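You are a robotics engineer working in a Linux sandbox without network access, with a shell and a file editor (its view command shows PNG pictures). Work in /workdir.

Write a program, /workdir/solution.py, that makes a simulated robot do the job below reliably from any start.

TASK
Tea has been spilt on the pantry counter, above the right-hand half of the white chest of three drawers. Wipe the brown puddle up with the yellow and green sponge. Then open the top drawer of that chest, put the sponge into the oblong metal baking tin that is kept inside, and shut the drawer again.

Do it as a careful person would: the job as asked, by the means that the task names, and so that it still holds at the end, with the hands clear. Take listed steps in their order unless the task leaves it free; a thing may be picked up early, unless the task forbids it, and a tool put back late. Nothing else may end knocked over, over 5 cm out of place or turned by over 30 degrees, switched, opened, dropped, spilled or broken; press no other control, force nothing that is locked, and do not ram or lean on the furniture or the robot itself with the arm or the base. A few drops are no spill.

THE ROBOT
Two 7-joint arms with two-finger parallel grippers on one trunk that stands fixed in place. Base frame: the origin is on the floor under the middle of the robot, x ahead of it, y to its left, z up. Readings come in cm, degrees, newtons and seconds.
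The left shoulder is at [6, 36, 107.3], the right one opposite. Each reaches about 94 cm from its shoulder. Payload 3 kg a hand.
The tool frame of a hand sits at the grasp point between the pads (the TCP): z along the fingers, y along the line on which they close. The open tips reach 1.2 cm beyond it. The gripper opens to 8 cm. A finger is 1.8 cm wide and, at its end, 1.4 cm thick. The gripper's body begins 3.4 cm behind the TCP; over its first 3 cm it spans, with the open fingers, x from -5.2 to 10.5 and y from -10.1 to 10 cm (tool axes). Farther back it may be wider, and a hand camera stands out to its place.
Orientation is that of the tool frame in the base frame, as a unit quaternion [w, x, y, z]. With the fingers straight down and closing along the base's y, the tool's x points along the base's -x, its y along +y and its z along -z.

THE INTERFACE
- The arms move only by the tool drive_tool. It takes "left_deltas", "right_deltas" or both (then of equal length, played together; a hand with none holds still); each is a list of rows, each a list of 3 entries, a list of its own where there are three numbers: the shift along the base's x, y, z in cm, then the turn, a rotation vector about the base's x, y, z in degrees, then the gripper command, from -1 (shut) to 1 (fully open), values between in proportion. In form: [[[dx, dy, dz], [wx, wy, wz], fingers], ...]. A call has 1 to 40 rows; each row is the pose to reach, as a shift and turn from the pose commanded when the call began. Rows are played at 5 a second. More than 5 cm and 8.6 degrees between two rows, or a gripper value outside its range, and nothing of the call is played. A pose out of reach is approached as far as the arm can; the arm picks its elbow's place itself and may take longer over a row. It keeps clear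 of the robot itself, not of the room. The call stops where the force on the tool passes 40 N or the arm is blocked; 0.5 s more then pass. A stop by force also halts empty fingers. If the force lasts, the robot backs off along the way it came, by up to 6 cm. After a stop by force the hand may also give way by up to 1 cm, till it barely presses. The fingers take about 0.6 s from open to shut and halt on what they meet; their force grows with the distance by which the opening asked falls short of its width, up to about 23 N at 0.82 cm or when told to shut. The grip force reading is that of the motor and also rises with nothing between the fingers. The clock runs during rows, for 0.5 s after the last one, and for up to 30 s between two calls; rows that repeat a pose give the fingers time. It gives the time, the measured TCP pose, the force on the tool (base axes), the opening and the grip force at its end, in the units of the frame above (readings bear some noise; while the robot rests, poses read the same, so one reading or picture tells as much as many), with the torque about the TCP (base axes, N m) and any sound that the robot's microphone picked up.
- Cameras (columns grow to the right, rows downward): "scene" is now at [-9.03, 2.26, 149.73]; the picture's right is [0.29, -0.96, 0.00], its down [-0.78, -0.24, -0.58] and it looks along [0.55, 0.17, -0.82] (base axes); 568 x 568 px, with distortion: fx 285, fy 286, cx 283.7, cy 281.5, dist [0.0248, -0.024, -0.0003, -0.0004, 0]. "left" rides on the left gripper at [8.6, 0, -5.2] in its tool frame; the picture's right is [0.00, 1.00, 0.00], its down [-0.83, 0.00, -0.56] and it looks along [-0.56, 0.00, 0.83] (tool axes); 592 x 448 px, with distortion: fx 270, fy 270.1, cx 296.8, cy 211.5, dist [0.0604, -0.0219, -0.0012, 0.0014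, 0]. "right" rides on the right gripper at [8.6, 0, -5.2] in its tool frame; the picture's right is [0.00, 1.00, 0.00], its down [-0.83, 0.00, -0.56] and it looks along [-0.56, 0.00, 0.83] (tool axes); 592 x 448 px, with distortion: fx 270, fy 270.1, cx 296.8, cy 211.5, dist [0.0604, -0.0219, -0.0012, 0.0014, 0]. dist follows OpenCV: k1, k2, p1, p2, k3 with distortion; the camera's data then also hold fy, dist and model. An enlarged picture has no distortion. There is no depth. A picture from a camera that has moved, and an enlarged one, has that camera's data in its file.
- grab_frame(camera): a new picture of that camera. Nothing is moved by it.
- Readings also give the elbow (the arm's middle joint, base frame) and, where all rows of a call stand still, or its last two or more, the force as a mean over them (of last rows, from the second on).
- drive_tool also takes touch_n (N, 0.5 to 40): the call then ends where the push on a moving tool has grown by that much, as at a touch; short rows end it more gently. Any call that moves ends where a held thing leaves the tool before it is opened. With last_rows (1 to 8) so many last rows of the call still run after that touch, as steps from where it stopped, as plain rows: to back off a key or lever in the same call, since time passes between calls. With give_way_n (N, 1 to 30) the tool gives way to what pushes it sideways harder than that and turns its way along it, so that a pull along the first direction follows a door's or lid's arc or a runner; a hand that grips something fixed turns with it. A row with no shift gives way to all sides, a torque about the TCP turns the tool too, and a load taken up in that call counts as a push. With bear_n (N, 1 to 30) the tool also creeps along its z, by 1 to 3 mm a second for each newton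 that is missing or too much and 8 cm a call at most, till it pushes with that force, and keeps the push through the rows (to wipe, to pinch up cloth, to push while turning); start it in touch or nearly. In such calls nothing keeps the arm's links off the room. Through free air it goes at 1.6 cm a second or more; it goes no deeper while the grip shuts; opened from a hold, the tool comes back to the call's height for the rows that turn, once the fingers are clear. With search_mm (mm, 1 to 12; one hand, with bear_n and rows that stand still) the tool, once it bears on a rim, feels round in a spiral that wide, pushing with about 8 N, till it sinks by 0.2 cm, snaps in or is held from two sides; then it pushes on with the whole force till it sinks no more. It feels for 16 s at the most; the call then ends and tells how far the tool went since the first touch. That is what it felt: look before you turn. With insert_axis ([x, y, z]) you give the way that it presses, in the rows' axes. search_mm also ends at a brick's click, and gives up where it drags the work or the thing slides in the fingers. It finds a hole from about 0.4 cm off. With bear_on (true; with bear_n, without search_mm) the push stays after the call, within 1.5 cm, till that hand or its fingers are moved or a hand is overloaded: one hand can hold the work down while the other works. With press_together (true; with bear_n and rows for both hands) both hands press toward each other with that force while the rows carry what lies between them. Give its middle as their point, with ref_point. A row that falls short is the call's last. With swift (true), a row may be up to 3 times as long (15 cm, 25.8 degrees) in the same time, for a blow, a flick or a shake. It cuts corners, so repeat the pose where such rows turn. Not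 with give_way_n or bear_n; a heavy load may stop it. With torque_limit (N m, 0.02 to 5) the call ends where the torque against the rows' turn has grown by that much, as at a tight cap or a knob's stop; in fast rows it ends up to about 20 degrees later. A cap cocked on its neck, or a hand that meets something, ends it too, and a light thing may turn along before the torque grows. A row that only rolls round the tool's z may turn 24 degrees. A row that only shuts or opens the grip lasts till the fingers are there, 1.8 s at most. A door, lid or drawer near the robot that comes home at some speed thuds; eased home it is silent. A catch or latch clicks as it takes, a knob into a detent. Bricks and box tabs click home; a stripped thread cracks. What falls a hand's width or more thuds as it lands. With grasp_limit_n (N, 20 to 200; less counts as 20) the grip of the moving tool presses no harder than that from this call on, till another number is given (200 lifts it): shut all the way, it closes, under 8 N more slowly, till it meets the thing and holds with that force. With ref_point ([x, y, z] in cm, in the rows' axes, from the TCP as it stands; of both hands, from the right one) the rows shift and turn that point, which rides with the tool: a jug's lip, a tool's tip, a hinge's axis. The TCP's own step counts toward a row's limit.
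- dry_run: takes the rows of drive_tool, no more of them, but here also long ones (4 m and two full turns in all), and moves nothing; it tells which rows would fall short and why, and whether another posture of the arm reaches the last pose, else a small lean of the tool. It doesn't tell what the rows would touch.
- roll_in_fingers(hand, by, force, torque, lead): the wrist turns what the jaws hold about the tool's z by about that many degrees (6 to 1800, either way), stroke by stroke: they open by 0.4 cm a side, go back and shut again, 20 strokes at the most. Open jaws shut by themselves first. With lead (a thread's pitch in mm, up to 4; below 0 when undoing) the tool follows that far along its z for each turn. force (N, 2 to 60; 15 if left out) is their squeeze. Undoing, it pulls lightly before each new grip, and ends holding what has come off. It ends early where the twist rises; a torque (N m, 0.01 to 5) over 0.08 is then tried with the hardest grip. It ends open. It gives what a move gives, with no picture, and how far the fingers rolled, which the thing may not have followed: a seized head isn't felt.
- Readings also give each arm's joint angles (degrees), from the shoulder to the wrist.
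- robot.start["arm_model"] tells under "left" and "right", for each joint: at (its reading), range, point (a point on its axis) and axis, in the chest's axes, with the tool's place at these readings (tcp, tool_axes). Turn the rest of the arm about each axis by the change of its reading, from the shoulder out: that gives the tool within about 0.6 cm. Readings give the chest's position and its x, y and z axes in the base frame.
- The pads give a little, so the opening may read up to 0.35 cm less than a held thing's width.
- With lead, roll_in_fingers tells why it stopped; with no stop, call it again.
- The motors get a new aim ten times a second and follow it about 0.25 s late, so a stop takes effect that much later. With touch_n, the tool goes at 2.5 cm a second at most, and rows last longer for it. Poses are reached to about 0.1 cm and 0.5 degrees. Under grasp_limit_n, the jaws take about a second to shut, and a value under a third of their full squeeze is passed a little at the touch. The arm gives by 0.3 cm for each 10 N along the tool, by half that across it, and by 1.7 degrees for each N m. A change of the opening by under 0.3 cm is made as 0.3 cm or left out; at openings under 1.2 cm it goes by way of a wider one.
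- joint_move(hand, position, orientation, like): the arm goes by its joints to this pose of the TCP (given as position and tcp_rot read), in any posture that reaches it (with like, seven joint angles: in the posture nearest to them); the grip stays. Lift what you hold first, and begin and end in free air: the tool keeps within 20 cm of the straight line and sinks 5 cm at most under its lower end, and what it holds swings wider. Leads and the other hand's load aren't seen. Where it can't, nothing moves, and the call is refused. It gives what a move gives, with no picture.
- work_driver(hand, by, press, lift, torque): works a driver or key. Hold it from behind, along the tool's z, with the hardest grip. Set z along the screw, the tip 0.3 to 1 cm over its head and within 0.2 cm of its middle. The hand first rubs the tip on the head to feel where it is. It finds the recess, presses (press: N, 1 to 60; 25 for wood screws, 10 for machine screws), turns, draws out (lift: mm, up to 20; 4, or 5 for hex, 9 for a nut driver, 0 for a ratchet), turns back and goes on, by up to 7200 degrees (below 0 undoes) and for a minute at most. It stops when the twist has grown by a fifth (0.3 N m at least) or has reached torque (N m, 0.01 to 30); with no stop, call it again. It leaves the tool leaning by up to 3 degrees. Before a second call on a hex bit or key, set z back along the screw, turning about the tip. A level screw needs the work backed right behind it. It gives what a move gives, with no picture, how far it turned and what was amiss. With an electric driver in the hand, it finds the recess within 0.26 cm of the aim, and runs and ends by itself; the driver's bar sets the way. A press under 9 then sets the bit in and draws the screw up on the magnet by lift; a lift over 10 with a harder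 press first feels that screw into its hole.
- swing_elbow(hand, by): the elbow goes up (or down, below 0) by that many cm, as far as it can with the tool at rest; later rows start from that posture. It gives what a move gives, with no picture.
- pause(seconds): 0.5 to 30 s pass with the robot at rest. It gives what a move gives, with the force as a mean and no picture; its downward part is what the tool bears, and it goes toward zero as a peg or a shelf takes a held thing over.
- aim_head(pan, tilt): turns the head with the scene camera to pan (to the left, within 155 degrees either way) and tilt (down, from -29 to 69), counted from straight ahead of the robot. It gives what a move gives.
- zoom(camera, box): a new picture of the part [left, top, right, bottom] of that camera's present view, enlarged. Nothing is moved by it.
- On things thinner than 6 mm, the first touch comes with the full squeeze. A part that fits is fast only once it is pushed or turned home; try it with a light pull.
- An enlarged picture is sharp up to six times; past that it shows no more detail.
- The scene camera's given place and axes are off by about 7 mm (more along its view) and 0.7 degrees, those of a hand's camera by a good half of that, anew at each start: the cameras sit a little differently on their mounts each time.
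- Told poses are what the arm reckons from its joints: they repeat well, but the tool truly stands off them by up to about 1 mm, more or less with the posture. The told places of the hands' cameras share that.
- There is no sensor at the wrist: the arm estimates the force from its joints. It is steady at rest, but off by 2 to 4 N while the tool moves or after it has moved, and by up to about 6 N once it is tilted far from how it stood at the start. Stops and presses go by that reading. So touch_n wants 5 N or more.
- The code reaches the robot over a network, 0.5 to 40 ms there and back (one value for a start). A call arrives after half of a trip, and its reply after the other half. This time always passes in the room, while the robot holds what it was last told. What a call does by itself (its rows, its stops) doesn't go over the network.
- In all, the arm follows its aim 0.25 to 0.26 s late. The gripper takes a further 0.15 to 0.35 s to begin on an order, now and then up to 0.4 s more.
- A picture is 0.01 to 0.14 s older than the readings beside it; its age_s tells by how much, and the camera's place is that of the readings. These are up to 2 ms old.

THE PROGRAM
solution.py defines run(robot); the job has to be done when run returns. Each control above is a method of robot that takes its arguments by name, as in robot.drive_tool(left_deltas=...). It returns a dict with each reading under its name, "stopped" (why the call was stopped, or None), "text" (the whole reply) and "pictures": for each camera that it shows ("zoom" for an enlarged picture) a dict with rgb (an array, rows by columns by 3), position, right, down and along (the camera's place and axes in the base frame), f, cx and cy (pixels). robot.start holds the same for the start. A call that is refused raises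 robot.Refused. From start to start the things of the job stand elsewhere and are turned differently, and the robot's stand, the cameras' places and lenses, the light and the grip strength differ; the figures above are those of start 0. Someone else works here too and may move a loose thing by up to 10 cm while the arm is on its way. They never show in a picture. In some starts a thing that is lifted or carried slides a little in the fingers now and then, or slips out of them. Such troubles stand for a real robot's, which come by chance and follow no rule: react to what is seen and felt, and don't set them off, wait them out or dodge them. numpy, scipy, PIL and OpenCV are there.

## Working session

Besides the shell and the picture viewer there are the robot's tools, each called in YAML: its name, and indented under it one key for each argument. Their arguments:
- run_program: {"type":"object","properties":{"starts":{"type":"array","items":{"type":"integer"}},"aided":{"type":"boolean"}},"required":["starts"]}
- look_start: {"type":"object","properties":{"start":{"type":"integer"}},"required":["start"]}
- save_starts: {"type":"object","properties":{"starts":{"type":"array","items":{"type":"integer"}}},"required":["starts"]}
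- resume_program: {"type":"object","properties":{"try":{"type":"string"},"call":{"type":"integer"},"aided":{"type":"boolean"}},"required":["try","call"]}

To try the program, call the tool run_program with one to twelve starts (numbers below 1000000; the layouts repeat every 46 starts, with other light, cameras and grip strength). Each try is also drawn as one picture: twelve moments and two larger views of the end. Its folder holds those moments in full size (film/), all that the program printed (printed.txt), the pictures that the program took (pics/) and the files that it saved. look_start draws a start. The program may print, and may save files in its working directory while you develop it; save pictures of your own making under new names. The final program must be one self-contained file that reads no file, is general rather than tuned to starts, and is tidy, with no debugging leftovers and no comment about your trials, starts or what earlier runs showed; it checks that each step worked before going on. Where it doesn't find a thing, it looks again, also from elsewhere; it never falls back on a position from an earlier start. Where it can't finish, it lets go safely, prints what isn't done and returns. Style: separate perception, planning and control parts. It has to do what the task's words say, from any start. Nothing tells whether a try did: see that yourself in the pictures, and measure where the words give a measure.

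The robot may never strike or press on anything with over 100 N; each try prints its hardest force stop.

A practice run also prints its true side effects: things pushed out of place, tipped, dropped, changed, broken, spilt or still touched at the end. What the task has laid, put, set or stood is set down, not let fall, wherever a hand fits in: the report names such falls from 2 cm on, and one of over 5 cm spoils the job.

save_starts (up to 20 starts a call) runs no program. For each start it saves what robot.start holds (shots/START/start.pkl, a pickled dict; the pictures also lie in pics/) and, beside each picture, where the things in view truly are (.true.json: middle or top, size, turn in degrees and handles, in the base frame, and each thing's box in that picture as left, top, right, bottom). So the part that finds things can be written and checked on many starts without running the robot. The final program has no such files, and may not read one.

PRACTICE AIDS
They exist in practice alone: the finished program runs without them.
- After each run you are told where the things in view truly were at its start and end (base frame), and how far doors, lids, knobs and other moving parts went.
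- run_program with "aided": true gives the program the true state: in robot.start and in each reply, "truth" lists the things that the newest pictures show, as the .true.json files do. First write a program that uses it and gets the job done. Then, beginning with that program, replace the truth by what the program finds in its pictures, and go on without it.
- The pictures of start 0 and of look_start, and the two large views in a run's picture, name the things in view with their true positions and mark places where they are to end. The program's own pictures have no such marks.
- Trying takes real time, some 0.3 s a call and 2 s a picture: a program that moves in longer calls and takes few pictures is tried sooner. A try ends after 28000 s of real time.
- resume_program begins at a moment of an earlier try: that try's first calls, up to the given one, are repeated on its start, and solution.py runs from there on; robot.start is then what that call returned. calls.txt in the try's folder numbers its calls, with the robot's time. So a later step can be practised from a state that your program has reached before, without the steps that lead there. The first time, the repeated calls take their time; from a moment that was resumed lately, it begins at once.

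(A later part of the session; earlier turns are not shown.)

View /workdir/v/a.png

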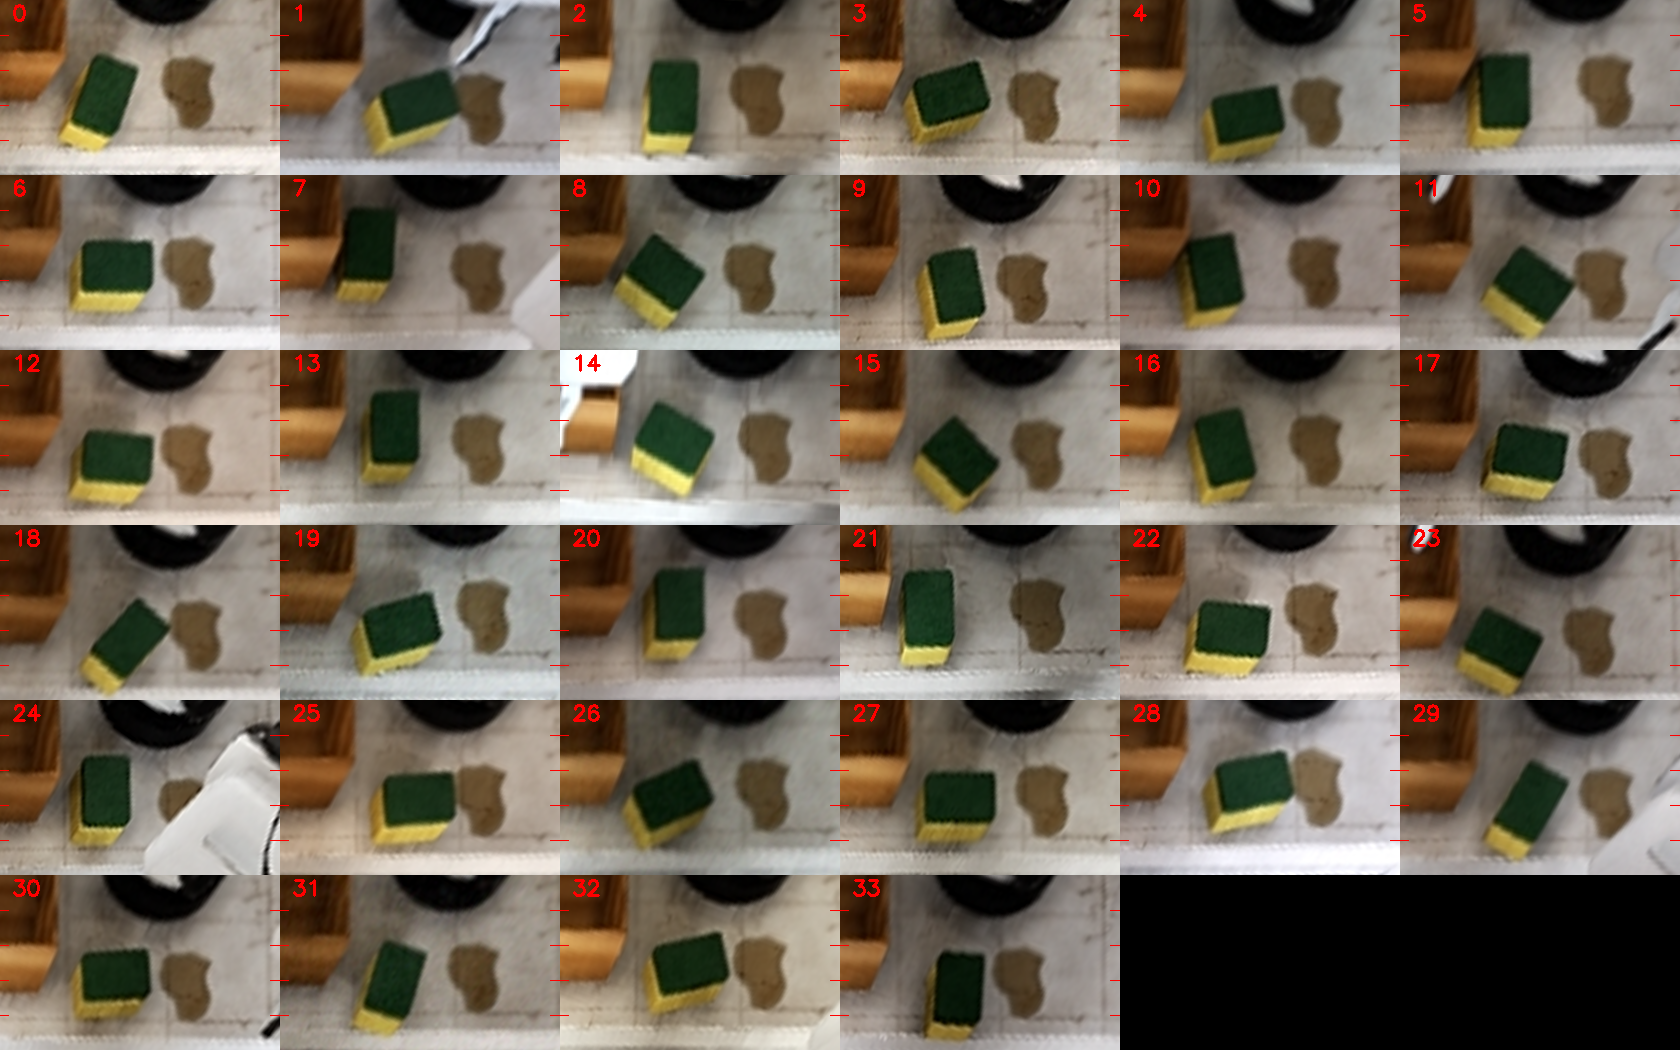

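```bash
cd /workdir && ls && cat devlib.py kin.py rect.py pud.py mp.py
```

```text
__pycache__
devlib.py
kin.py
mont.py
mp.py
pics
pud.py
rect.py
runs
shots
solution.py
start0
t1.py
tab.py
v
import numpy as np, pickle, cv2
from scipy.spatial.transform import Rotation as Rot
def R_of(q): return Rot.from_quat([q[1],q[2],q[3],q[0]]).as_matrix()
def q_of(R):
    q=Rot.from_matrix(R).as_quat(); return [float(q[3]),float(q[0]),float(q[1]),float(q[2])]
DOWN=np.diag([-1.,1,-1])
def rz(a): return Rot.from_euler('z',a,degrees=True).as_matrix()
def ry(a): return Rot.from_euler('y',a,degrees=True).as_matrix()
def rx(a): return Rot.from_euler('x',a,degrees=True).as_matrix()
class Dev:
    def __init__(s,robot):
        s.robot=robot; s.r=robot.start; s.g={'left':1,'right':1}; s.pics=[]
    def pose(s,h): return np.array(s.r[h+'_position']),R_of(s.r[h+'_tcp_rot'])
    def rows(s,h,p,R=None,g=None,step=3.,dang=7.):
        p0,R0=s.pose(h); R=R0 if R is None else R
        if g is not None: s.g[h]=g
        d=np.array(p,float)-p0; w=Rot.from_matrix(R@R0.T).as_rotvec(degrees=True)
        n=int(max(1,np.ceil(np.linalg.norm(d)/step),np.ceil(np.linalg.norm(w)/dang)))
        return [[list(map(float,d*i/n)),list(map(float,w*i/n)),s.g[h]] for i in range(1,n+1)]
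    def go(s,h,p,R=None,g=None,step=3.,dang=7.,hold=0,**k):
        rows=s.rows(h,p,R,g,step,dang); rows+=[rows[-1]]*hold
        s.r=s.robot.drive_tool(**{h+'_deltas':rows},**k)
        s.show(h,p); return s.r
    def show(s,h,p=None):
        r=s.r
        print('%.1f'%r['time_s'],h,None if p is None else np.round(p,1),'->',r[h+'_position'],'F',r[h+'_ft_force'],'w',r[h+'_gripper_width'],r[h+'_gripper_force'],'q',r[h+'_joint angles'],'elbow',r[h+'_elbow'],r['stopped'],{k:v for k,v in r.items() if k not in s.robot.start and 'allow' not in k and k!='truth'})
    def grab(s,cam):
        r=s.robot.grab_frame(camera=cam); s.pics.append(r['pictures'][cam]); return s.pics[-1]
    def zoom(s,cam,box):
        r=s.robot.zoom(camera=cam,box=box); s.pics.append(r['pictures']['zoom']); return s.pics[-1]
    def save(s): pickle.dump(s.pics,open('pics.pkl','wb'))
def K(p): return np.array([[p['f'],0,p['cx']],[0,p.get('fy',p['f']),p['cy']],[0,0,1.]])
def ray(p,uv):
    uv=np.array(uv,float).reshape(-1,1,2)
    n=cv2.undistortPoints(uv,K(p),np.array(p.get('dist',np.zeros(5)),float)).reshape(-1,2)
    d=n[:,:1]*np.array(p['right'])+n[:,1:]*np.array(p['down'])+np.array(p['along'])
    return d
def on_plane(p,uv,z,axis=2):
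    d=ray(p,uv); o=np.array(p['position']); return o+d*((z-o[axis])/d[:,axis:axis+1])
def proj(p,P):
    P=np.array(P,float).reshape(-1,3)-p['position']; C=np.stack([P@p['right'],P@p['down'],P@p['along']],1)
    return cv2.projectPoints(C,np.zeros(3),np.zeros(3),K(p),np.array(p.get('dist',np.zeros(5)),float))[0].reshape(-1,2)
def tri(obs):
    A=np.zeros((3,3)); b=np.zeros(3)
    for p,uv in obs:
        d=ray(p,uv)[0]; d/=np.linalg.norm(d); M=np.eye(3)-np.outer(d,d); A+=M; b+=M@p['position']
    return np.linalg.solve(A,b)
import numpy as np
from devlib import *
def skew(a): return np.array([[0,-a[2],a[1]],[a[2],0,-a[0]],[-a[1],a[0],0]])
class Arm:
    def __init__(s,start,hand):
        m=start['arm_model'][hand]; C=np.array(start['chest axes']).T; o=np.array(start['chest position'])
        s.hand=hand; s.at=np.array(m['at']); s.lo,s.hi=np.array(m['range']).T
        s.P=np.array(m['point'])@C.T+o; A=np.array(m['axis'])@C.T; s.A=A/np.linalg.norm(A,axis=1,keepdims=True)
        s.tcp=C@np.array(m['tcp'])+o; s.R=C@np.array(m['tool_axes']).T
        s.K=np.array([skew(a) for a in s.A]); s.K2=s.K@s.K
        S,U,E,W,F=s.P[1],s.P[2],s.P[3],s.P[4],s.P[6]
        side=1 if hand=='right' else -1
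        fore=s.A[4]*side; tx,ty,tz=s.R.T; off=s.A[5]*side
        sp=[(0,S+k*s.A[1],6.5) for k in(-6,6)]+[(2,S+(U-S)*t,6.5) for t in(.4,.7)]+[(3,E+k*s.A[3],6.5) for k in(-5,5)]
        sp+=[(4,W-t*fore+k*off,r) for t,k,r in[(31,0,6.5),(24,0,6.2),(18,4.5,5.5),(12,7.5,4.5),(6,8,4.5),(0,7.5,5.5)]]
        sp+=[(5,W,5.5),(5,F-tz*15,5),(5,F-tz*9,5),(6,F-tz*3.5,5)]
        sp+=[(6,F-tz*2.5-side*ty*6,3.5)]
        sp+=[(6,s.tcp-tz*7.2+ty*k,3.3) for k in(-7.2,-2.5,2.5,7.2)]
        sp+=[(6,s.tcp-tz*5.4+ty*k,2.2) for k in(-8.3,-4.2,0,4.2,8.3)]
        sp+=[(6,s.tcp-tz*5.6+tx*8.9,2.2)]
        s.link=np.array([a[0] for a in sp]); s.C=np.array([a[1] for a in sp]); s.rad=np.array([a[2] for a in sp])
    def chain(s,q):
        th=np.radians(q-s.at); N=len(q)
        Rj=np.eye(3)+np.sin(th)[...,None,None]*s.K+(1-np.cos(th))[...,None,None]*s.K2
        R=np.broadcast_to(np.eye(3),(N,3,3)); t=np.zeros((N,3)); Rs=[];ts=[]
        for j in range(7):
            t=t+R@s.P[j]; R=R@Rj[:,j]; t=t-R@s.P[j]; Rs.append(R); ts.append(t)
        return np.stack(Rs,1),np.stack(ts,1)
    def fk(s,q):
        R,t=s.chain(np.atleast_2d(q)); return R[:,6]@s.tcp+t[:,6],R[:,6]@s.R
    def spheres(s,q):
        R,t=s.chain(np.atleast_2d(q)); return np.einsum('nkij,kj->nki',R[:,s.link],s.C)+t[:,s.link]
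    def ik(s,p,Rt,q,it=40,margin=3):
        q=np.array(q,float)
        for _ in range(it):
            R,t=s.chain(q); pc=R[:,6]@s.tcp+t[:,6]; Rc=R[:,6]@s.R
            e=np.concatenate([p-pc,20*Rot.from_matrix(Rt@Rc.transpose(0,2,1)).as_rotvec()],1)
            if np.abs(e).max()<.02: break
            A=np.einsum('nkij,kj->nki',R,s.A); P=np.einsum('nkij,kj->nki',R,s.P)+t
            J=np.concatenate([np.cross(A,pc[:,None]-P),20*A],2).transpose(0,2,1)
            for k in range(2):
                dq=np.degrees((J.transpose(0,2,1)@np.linalg.solve(J@J.transpose(0,2,1)+4*np.eye(6),e[...,None]))[...,0])
                stuck=((q<=s.lo+margin)&(dq<0))|((q>=s.hi-margin)&(dq>0)); J=J*~stuck[:,None,:]
            dq*=np.minimum(1,25/(np.abs(dq).max(1,keepdims=True)+1e-9))
            q=np.clip(q+dq,s.lo+margin,s.hi-margin)
        return q,np.abs(e).max(1)<.15
    def margin(s,q): return np.minimum(q-s.lo,s.hi-q).min(-1)
def boxdist(P,B):
    B=np.array(B,float); d=np.abs(P[...,None,:]-B.mean(2))-(B[:,:,1]-B[:,:,0])/2
    return np.linalg.norm(np.maximum(d,0),axis=-1)+np.minimum(d.max(-1),0)
ROOM=[[(2.7,60),(-100,50),(0,87.5)],[(-200,60),(-100,-39.5),(0,87.5)],[(45,60),(-100,50),(0,250)],
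[(-4,60),(48,59),(0,250)],[(-200,-75),(48,59),(0,250)],[(9,33),(3.9,39),(87,93.3)],[(16,37),(-23,-4),(87,112)],
[(15,45),(-65,-33),(87,116)],[(-100,20),(-100,-50),(87,130)],[(-200,45),(-100,-62),(87,250)]]
BODY=[[(-20,16),(-50,50),(69,74)],[(-10,10),(-10,10),(0,70)],[(-17,-5),(-6,6),(70,160)],[(-9,14),(27,45),(70,100)],[(-9,14),(-45,-27),(70,100)]]
class Stand:
    def __init__(s,n,l,ang):
        s.R=rz(ang); s.o=-s.R@[n,l,0]
    def w(s,p): return np.array(p,float)@s.R.T+s.o
    def loc(s,p): return (np.array(p,float)-s.o)@s.R
def clear(arm,q,st,opened=0,split=False):
    P=arm.spheres(q); room=list(ROOM)
    if opened: room=room+[[(2.9-opened,4.7-opened),(-36.5,36.5),(59,79)],[(2.9-opened,5),(-35,-33),(59,77)],[(2.9-opened,5),(33,35),(59,77)]]
    a=boxdist(st.loc(P),room).min(-1)-arm.rad; b=(boxdist(P,BODY).min(-1)-arm.rad)[:,10:].min(1)
    own=(np.linalg.norm(P[:,12:,None]-P[:,None,:4],axis=-1)-arm.rad[12:,None]-arm.rad[:4]).min((1,2))
    return a[:,:16].min(1),a[:,16:].min(1),np.minimum(b,own)
STANDS={'A':(-49.6,39.8,45),'B':(-49.6,59.8,0),'C':(-49.6,19.8,0),'D':(-54.6,24.8,45),'E':(-54.6,34.8,45),'F':(-49.6,34.8,45),'G':(-54.6,14.8,0),'H':(-49.6,19.8,45),'I':(-54.6,29.8,45)}
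def handle_R(pitch,yaw,flip):
    z=np.array([np.cos(np.radians(pitch)),0,-np.sin(np.radians(pitch))]); y=np.array([-z[2],0,z[0]])*flip
    R=np.stack([np.cross(y,z),y,z],1); return Rot.from_rotvec(y*flip*np.radians(yaw)).as_matrix()@R
def path_ok(a,st,q0,q1,opened=0,m=2.):
    n=int(np.abs(q1-q0).max()/3)+2; Q=np.linspace(q0,q1,n); c=np.min(clear(a,Q,st,opened),0); return c.min()>min(m,c[0]-.1,c[-1]-.1)
def route(a,st,q0,q1,opened=0):
    rng=np.random.default_rng(1)
    if path_ok(a,st,q0,q1,opened): return [q1]
    V=np.clip((q0+q1)/2+rng.normal(0,35,(1500,7)),a.lo+5,a.hi-5); V=V[np.min(clear(a,V,st,opened),0)>5]
    V=V[np.argsort(np.linalg.norm(V-q0,axis=1)+np.linalg.norm(V-q1,axis=1))]
    for v in V:
        if path_ok(a,st,q0,v,opened) and path_ok(a,st,v,q1,opened): return [v,q1]
    raise Exception('no route')
def jmove(D,a,st,q1,opened=0):
    q0=np.array(D.r[a.hand+'_joint angles'])
    for q in route(a,st,q0,q1,opened):
        n=int(np.abs(q-q0).max()/70)+1
        for qq in np.linspace(q0,q,n+1)[1:]:
            p,R=a.fk(qq); D.r=D.robot.joint_move(hand=a.hand,position=p[0].tolist(),orientation=q_of(R[0]),like=qq.tolist()); print('like',qq.round()); D.show(a.hand,p[0])
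        q0=q
def solve(a,st,p,R,opened=0,near=None,n=60):
    rng=np.random.default_rng(0)
    q=rng.uniform(a.lo,a.hi,(n,7))*0.6+0.4*np.array([0,0,0,120,0,60,-45])
    if near is not None: q=near+rng.normal(0,5,(n,7))
    q,ok=a.ik(np.array(p),R,q,50); q=q[ok]; c=clear(a,q,st,opened)
    sc=np.minimum(np.minimum(c[0],c[2])*3,a.margin(q))-0.05*np.abs(q[:,[0,2]]).sum(1)
    return q[sc.argmax()]
def stand_of(robot):
    d=[t for t in robot.start['truth'] if t['name']=='top pantry drawer'][0]
    ang=np.degrees(np.arctan2(-d['axis'][1],-d['axis'][0])); hm=np.mean(d['handles'],0)*[1,1,0]; o=-rz(ang).T@hm
    return Stand(o[0],o[1],ang)
from devlib import *
def ortho(p,origin,eu,ev,nu,nv,res):
    u,v=np.meshgrid(np.arange(nu)*res,np.arange(nv)*res)
    P=np.array(origin)+u[...,None]*np.array(eu)+v[...,None]*np.array(ev)
    uv=proj(p,P.reshape(-1,3)).reshape(nv,nu,2).astype(np.float32)
    return cv2.remap(p['rgb'],uv[...,0],uv[...,1],cv2.INTER_CUBIC)
from kin import *
from rect import ortho
import json,glob
def truth(s):
    T={}
    for f in glob.glob(f'shots/{s}/pics/*.true.json'):
        for t in json.load(open(f))['things']: T[t['name']]=t
    d=T['top pantry drawer']; ang=np.degrees(np.arctan2(-d['axis'][1],-d['axis'][0])); hm=np.mean(d['handles'],0)*[1,1,0]; o=-rz(ang).T@hm
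    return T,Stand(o[0],o[1],ang)
if __name__=='__main__':
    ims=[]
    for s in range(34):
        T,st=truth(s); S=pickle.load(open(f'shots/{s}/start.pkl','rb'))
        im=ortho(S['pictures']['scene'],st.w([25,10,87.5]),st.R@[0,-1,0],st.R@[-1,0,0],280,175,1/7)[:,:,::-1].copy()
        for n in (5,10,15,20): cv2.line(im,(0,(25-n)*7),(8,(25-n)*7),(0,0,255),1); cv2.line(im,(270,(25-n)*7),(280,(25-n)*7),(0,0,255),1)
        cv2.putText(im,str(s),(12,20),0,0.7,(0,0,255),2); ims.append(im)
    ims+=[ims[0]*0]*2
    cv2.imwrite('v/a.png',np.vstack([np.hstack(ims[i:i+6]) for i in range(0,36,6)]))
import sys,pickle,numpy as np,cv2
pics=pickle.load(open(sys.argv[1]+'/pics.pkl','rb')); idx=[int(x) for x in sys.argv[3:]] or range(len(pics))
ims=[]
for i in idx:
    im=pics[i]['rgb'][:,:,::-1].copy(); cv2.putText(im,str(i),(5,25),0,0.9,(0,0,255),2); ims.append(im)
H=max(i.shape[0] for i in ims); W=max(i.shape[1] for i in ims)
ims=[cv2.copyMakeBorder(i,0,H-i.shape[0],0,W-i.shape[1],0) for i in ims]
while len(ims)%3: ims.append(ims[0]*0)
cv2.imwrite(sys.argv[2],np.vstack([np.hstack(ims[i:i+3]) for i in range(0,len(ims),3)]))
```

```bash
cd /workdir && cat solution.py; ls runs runs/010_start2 runs/010_start2/*; cat shots/0/pics/*scene*.true.json | head -150
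```

```text
import sys; sys.path.insert(0,'/workdir')
from kin import *
def run(robot):
    D=Dev(robot); st=Stand(*STANDS['D']); h='right'; D.show=lambda *a:None
    D.go('left',[35,35,122],DOWN)
    op=0; R=st.R@DOWN
    a=Arm(robot.start,'right')
    q=solve(a,st,st.w([-op-10,-20.3,88]),R,op); jmove(D,a,st,q,op)
    def probe(p0,p1):
        D.go(h,st.w(p0),R,g=-1); D.go(h,st.w(p1),R,touch_n=5,step=.25); p=st.loc(D.pose(h)[0]); s=bool(D.r['stopped']); D.go(h,st.w(p0),R); return p,s
    for hh,dy in [(6,0),(6,5),(6,6),(6,7),(6,8),(6,9),(6,11),(6,13),(6,-5),(6,-6),(6,-7),(7.5,0),(8,0),(8.5,0),(9.5,0),(11,0),(13,0)]:
        p,s=probe([-op-7.5,-20.3+dy,70.2-hh],[-op-1,-20.3+dy,70.2-hh])
        print('side h',hh,'dy',dy,'x',round(-op-.6-p[0],2),s,D.r['right_joint angles'])
runs/010_start2/calls.txt
runs/010_start2/film.png
runs/010_start2/pics.pkl
runs/010_start2/printed.txt
runs/010_start2/solution.py

runs:
002_start1
004_start2
005_start2
006_start16
007_start16
008_start4
008_start5
009_start2
010_start2
011_start5
012_start3

runs/010_start2:
calls.txt
film
film.png
pics
pics.pkl
printed.txt
solution.py

runs/010_start2/film:
00_0s.png
01_10s.png
02_18s.png
03_23s.png
04_30s.png
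05_37s.png
06_39s.png
07_45s.png
08_50s.png
09_56s.png
10_57s.png
11_59s.png

runs/010_start2/pics:
000_left.json
000_left.png
000_right.json
000_right.png
000_scene.json
000_scene.png
027_right.json
027_right.png
028_scene.json
028_scene.png
030_right.json
030_right.png
032_right.json
032_right.png
034_right.json
034_right.png
037_right.json
037_right.png
041_right.json
041_right.png
045_right.json
045_right.png
047_right.json
047_right.png
048_scene.json
048_scene.png
049_zoom.json
049_zoom.png
051_right.json
051_right.png
{"time_s": 0.0, "things": [{"name": "sponge", "centre": [70.7, 9.5, 89.1], "corners": [[76.0, 8.7, 90.4], [73.4, 14.1, 89.2], [65.4, 10.2, 87.8], [68.0, 4.8, 89.2]], "top_z": 90.7, "box": [317, 179, 342, 207]}, {"name": "top pantry drawer", "centre": [74.5, 18.2, 67.0], "handles": [[48.9, 21.3, 70.2], [77.6, -7.5, 70.2]], "moves": "slides", "axis": [-0.71, -0.71, 0.0], "now": 0.0, "shut_open": [0.0, 29.6], "box": [225, 192, 403, 297]}, {"name": "loaf pan", "centre": [96.4, 9.0, 64.4], "size": [11.0, 22.0, 6.0], "yaw": -135.0, "tilt": 0, "foot_top_z": [61.4, 67.4], "box": [319, 206, 359, 223]}, {"name": "black tea box", "centre": [57.9, 34.6, 90.3], "size": [8.5, 7.0, 4.0], "yaw": -130.0, "tilt": 0, "foot_top_z": [88.3, 92.3], "box": [228, 183, 260, 209]}, {"name": "chai tea box", "centre": [51.2, 41.3, 90.3], "size": [8.5, 7.0, 4.0], "yaw": -136.0, "tilt": 0, "foot_top_z": [88.3, 92.3], "box": [199, 193, 231, 217]}, {"name": "wooden tray", "centre": [63.1, 36.9, 90.4], "size": [24.0, 35.0, 5.8], "yaw": -135.0, "tilt": 0, "foot_top_z": [87.5, 93.3], "box": [178, 148, 308, 235]}, {"name": "lemon tea box", "centre": [65.5, 42.2, 90.3], "size": [8.5, 7.0, 4.0], "yaw": -133.0, "tilt": 0, "foot_top_z": [88.3, 92.3], "box": [216, 166, 246, 195]}, {"name": "mint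 tea box", "centre": [58.8, 48.9, 90.3], "size": [8.5, 7.0, 4.0], "yaw": -139.0, "tilt": 0, "foot_top_z": [88.3, 92.3], "box": [189, 173, 218, 204]}, {"name": "kettle switch", "centre": [82.8, 20.1, 91.3], "handles": [[82.3, 20.2, 91.7]], "moves": "turns", "axis": [-0.26, -0.97, 0.0], "pivot": [86.6, 19.1, 91.3], "now": 0.0, "shut_open": [0.0, 14.0], "box": [303, 156, 314, 164]}, {"name": "kettle lid", "centre": [93.3, 16.9, 109.0], "handles": [[94.5, 18.1, 111.3]], "moves": "turns", "axis": [0.71, -0.71, 0.0], "pivot": [89.2, 12.8, 109.0], "now": -0.0, "shut_open": [0.0, 82.0], "box": [311, 81, 347, 103]}, {"name": "kettle plug", "centre": [91.9, 41.0, 103.0], "size": [2.8, 3.4, 4.5], "yaw": -45.0, "tilt": 90, "foot_top_z": [101.3, 104.7], "box": [255, 99, 265, 116]}, {"name": "microwave door", "centre": [84.4, -55.3, 98.7], "handles": [[71.7, -63.2, 101.0]], "moves": "turns", "axis": [0.0, 0.0, -1.0], "pivot": [97.3, -43.7, 87.5], "now": 0.0, "shut_open": [0.0, 95.0], "box": [488, 124, 593, 242]}]}
```

View /workdir/start0/pics/000_scene.png

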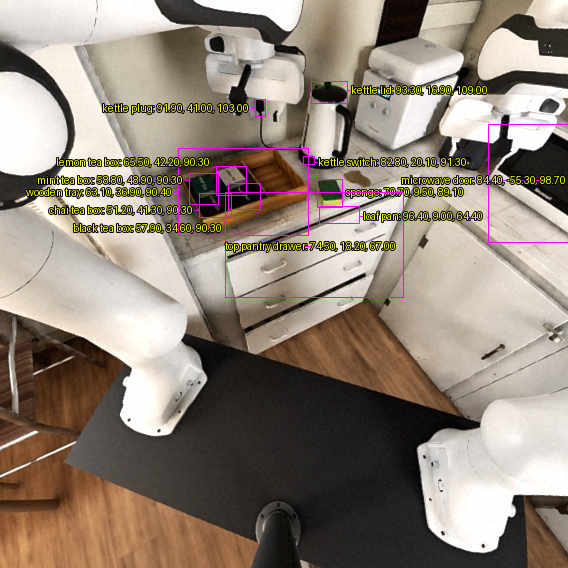

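View /workdir/runs/008_start5/film.png

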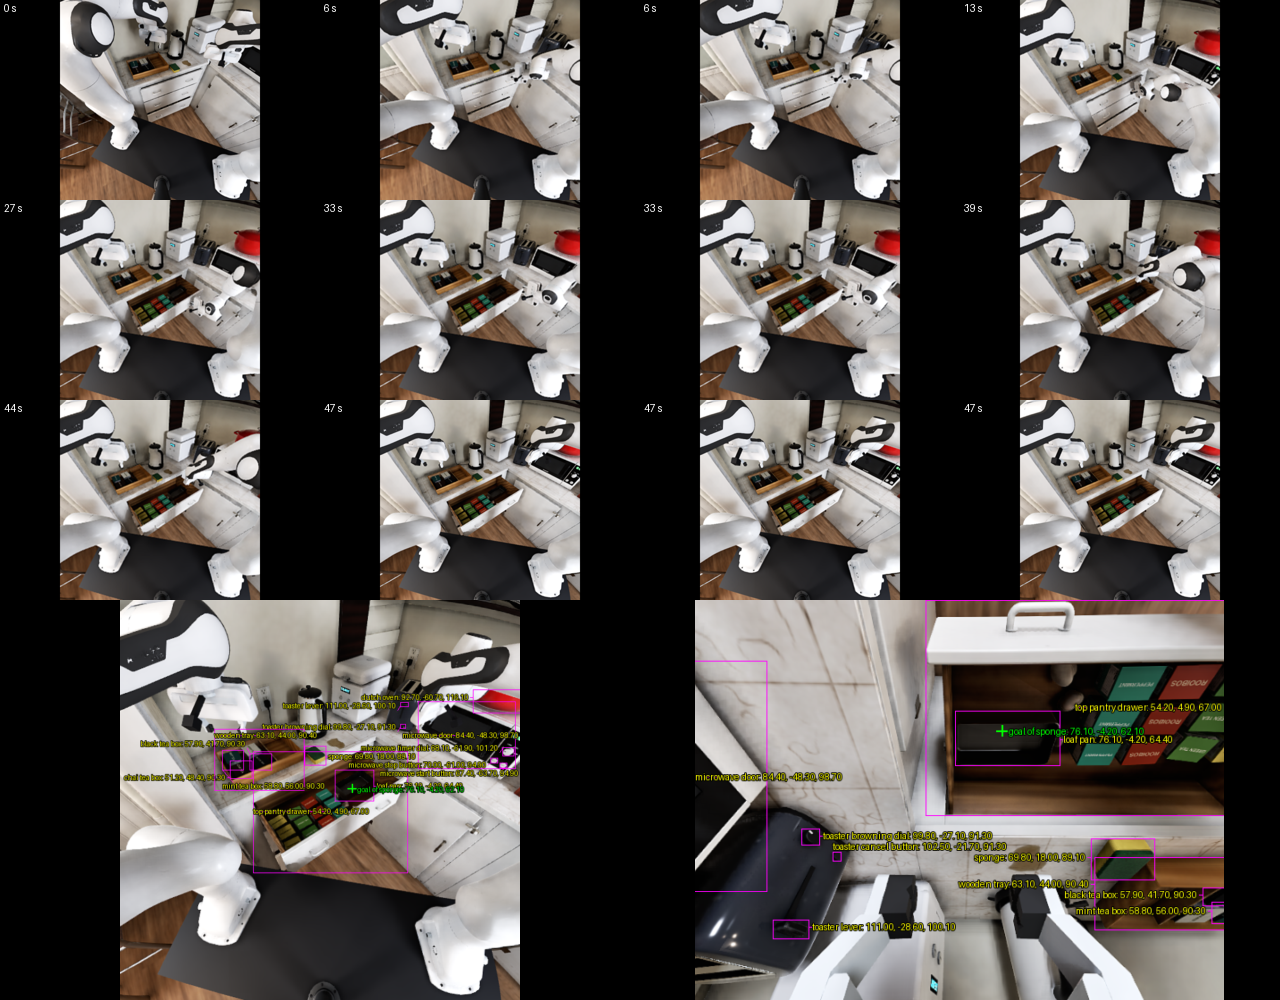

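```bash
cd /workdir && cat mont.py; python3 mont.py scene v/a.png 0 1 2 3 5 14 16 24 29; cat runs/010_start2/solution.py runs/008_start5/solution.py
```

```text
import sys,pickle,numpy as np,cv2
cam=sys.argv[1]; ss=[int(x) for x in sys.argv[3:]]
ims=[]
for s in ss:
    st=pickle.load(open(f'shots/{s}/start.pkl','rb'))
    im=st['pictures'][cam]['rgb'][:,:,::-1].copy()
    if cam=='scene': im=im[:400]
    cv2.putText(im,str(s),(5,25),0,0.9,(0,0,255),2); ims.append(im)
while len(ims)%3: ims.append(ims[0]*0)
cv2.imwrite(sys.argv[2],np.vstack([np.hstack(ims[i:i+3]) for i in range(0,len(ims),3)]))
import sys; sys.path.insert(0,'/workdir')
from kin import *
def run(robot):
    D=Dev(robot); st=stand_of(robot); a=Arm(robot.start,'right'); h='right'
    D.go('left',[38,20,115],DOWN)
    for z in (86.5,83.5,82,80,78,75):
        D.go(h,[45,-42,z],DOWN,g=-1)
        D.go(h,[53,-42,z],DOWN,touch_n=5,step=.25); print('touch',z,st.loc(D.pose(h)[0]))
        D.go(h,[45,-42,z],DOWN)
    D.go(h,[43,-40,100],DOWN,g=1)
    D.go(h,[55,-28,102],DOWN); D.grab(h)
    sp=[t for t in D.robot.grab_frame(camera='scene')['truth'] if t['name']=='sponge'][0]; print(sp)
    c=np.array(sp['centre']); R=rz(-3)@ry(-10)@DOWN
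    D.go(h,[c[0],c[1],95],R); D.grab(h)
    D.go(h,[c[0],c[1],89.7],R); D.grab(h)
    D.go(h,D.pose(h)[0],g=-1,hold=6); D.grab(h)
    D.go(h,[c[0],c[1],93],R); D.grab(h)
    D.go(h,[58.5,-29,93],ry(-10)@DOWN)
    D.go(h,[58.5,-29,88.5],touch_n=5,step=.2);D.grab(h)
    p=D.pose(h)[0]
    D.go(h,p,bear_n=6,hold=5)
    D.go(h,[58.5,-46,D.pose(h)[0][2]],bear_n=6,step=1); D.grab(h)
    D.go(h,D.pose(h)[0]+[0,0,6]); D.grab(h)
    p=D.grab('scene'); c=proj(p,[58.5,-37,87.5])[0]; D.zoom('scene',[int(c[0]-50),int(c[1]-50),int(c[0]+50),int(c[1]+50)])
    D.go(h,[58,-37,100]); D.grab(h)
    D.save()
import sys; sys.path.insert(0,'/workdir')
from kin import *
def run(robot):
    D=Dev(robot); st=stand_of(robot); a=Arm(robot.start,'right'); h='right'
    D.go('left',[35,35,122],DOWN)
    R=st.R@handle_R(15,0,1); p=st.w([0,-20.3,70.2])
    q=solve(a,st,p,R); print(q.round())
    q=solve(a,st,p-R[:,2]*7,R,near=q)
    jmove(D,a,st,q); robot.aim_head(pan=10,tilt=50)
    D.go(h,p-R[:,2]*1,R,g=-0.45)
    D.go(h,p+R[:,2]*3,R,touch_n=6,step=.3); print(st.loc(D.pose(h)[0]))
    D.go(h,D.pose(h)[0]-R[:,2]*.15,g=-1,hold=6,give_way_n=5); D.grab(h); print(st.loc(D.pose(h)[0]))
    c=st.w([2.9,36.5,0]); full=min(29.3,(c[0]-17.5)/st.R[0,0])
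    D.go(h,st.w([1.2-full,-20.3,70.]),step=1,touch_n=30); print(st.loc(D.pose(h)[0]))
    D.go(h,D.pose(h)[0],g=0,hold=4)
    D.go(h,D.pose(h)[0]-R[:,2]*5)
    D.go(h,D.pose(h)[0]+[0,0,22])
    R=st.R@ry(-10)@DOWN
    q=solve(a,st,st.w([-8,-22,98]),R,full); jmove(D,a,st,q,full); D.grab(h)
    D.go(h,st.w([-8,-22,86])); D.grab(h)
    D.go(h,st.w([-6,-22,76])); D.grab(h)
    D.go(h,st.w([-6,-22,86]))
    D.go(h,st.w([-8,-12,86])); D.grab(h)
    D.go(h,st.w([-18,-22,90]));D.grab(h)
    D.go(h,st.w([-25,-32,110]))
    p=D.grab('scene'); c=proj(p,st.w([-5,-22,65]))[0]; D.zoom('scene',[int(c[0]-60),int(c[1]-60),int(c[0]+60),int(c[1]+60)])
    D.save()
```

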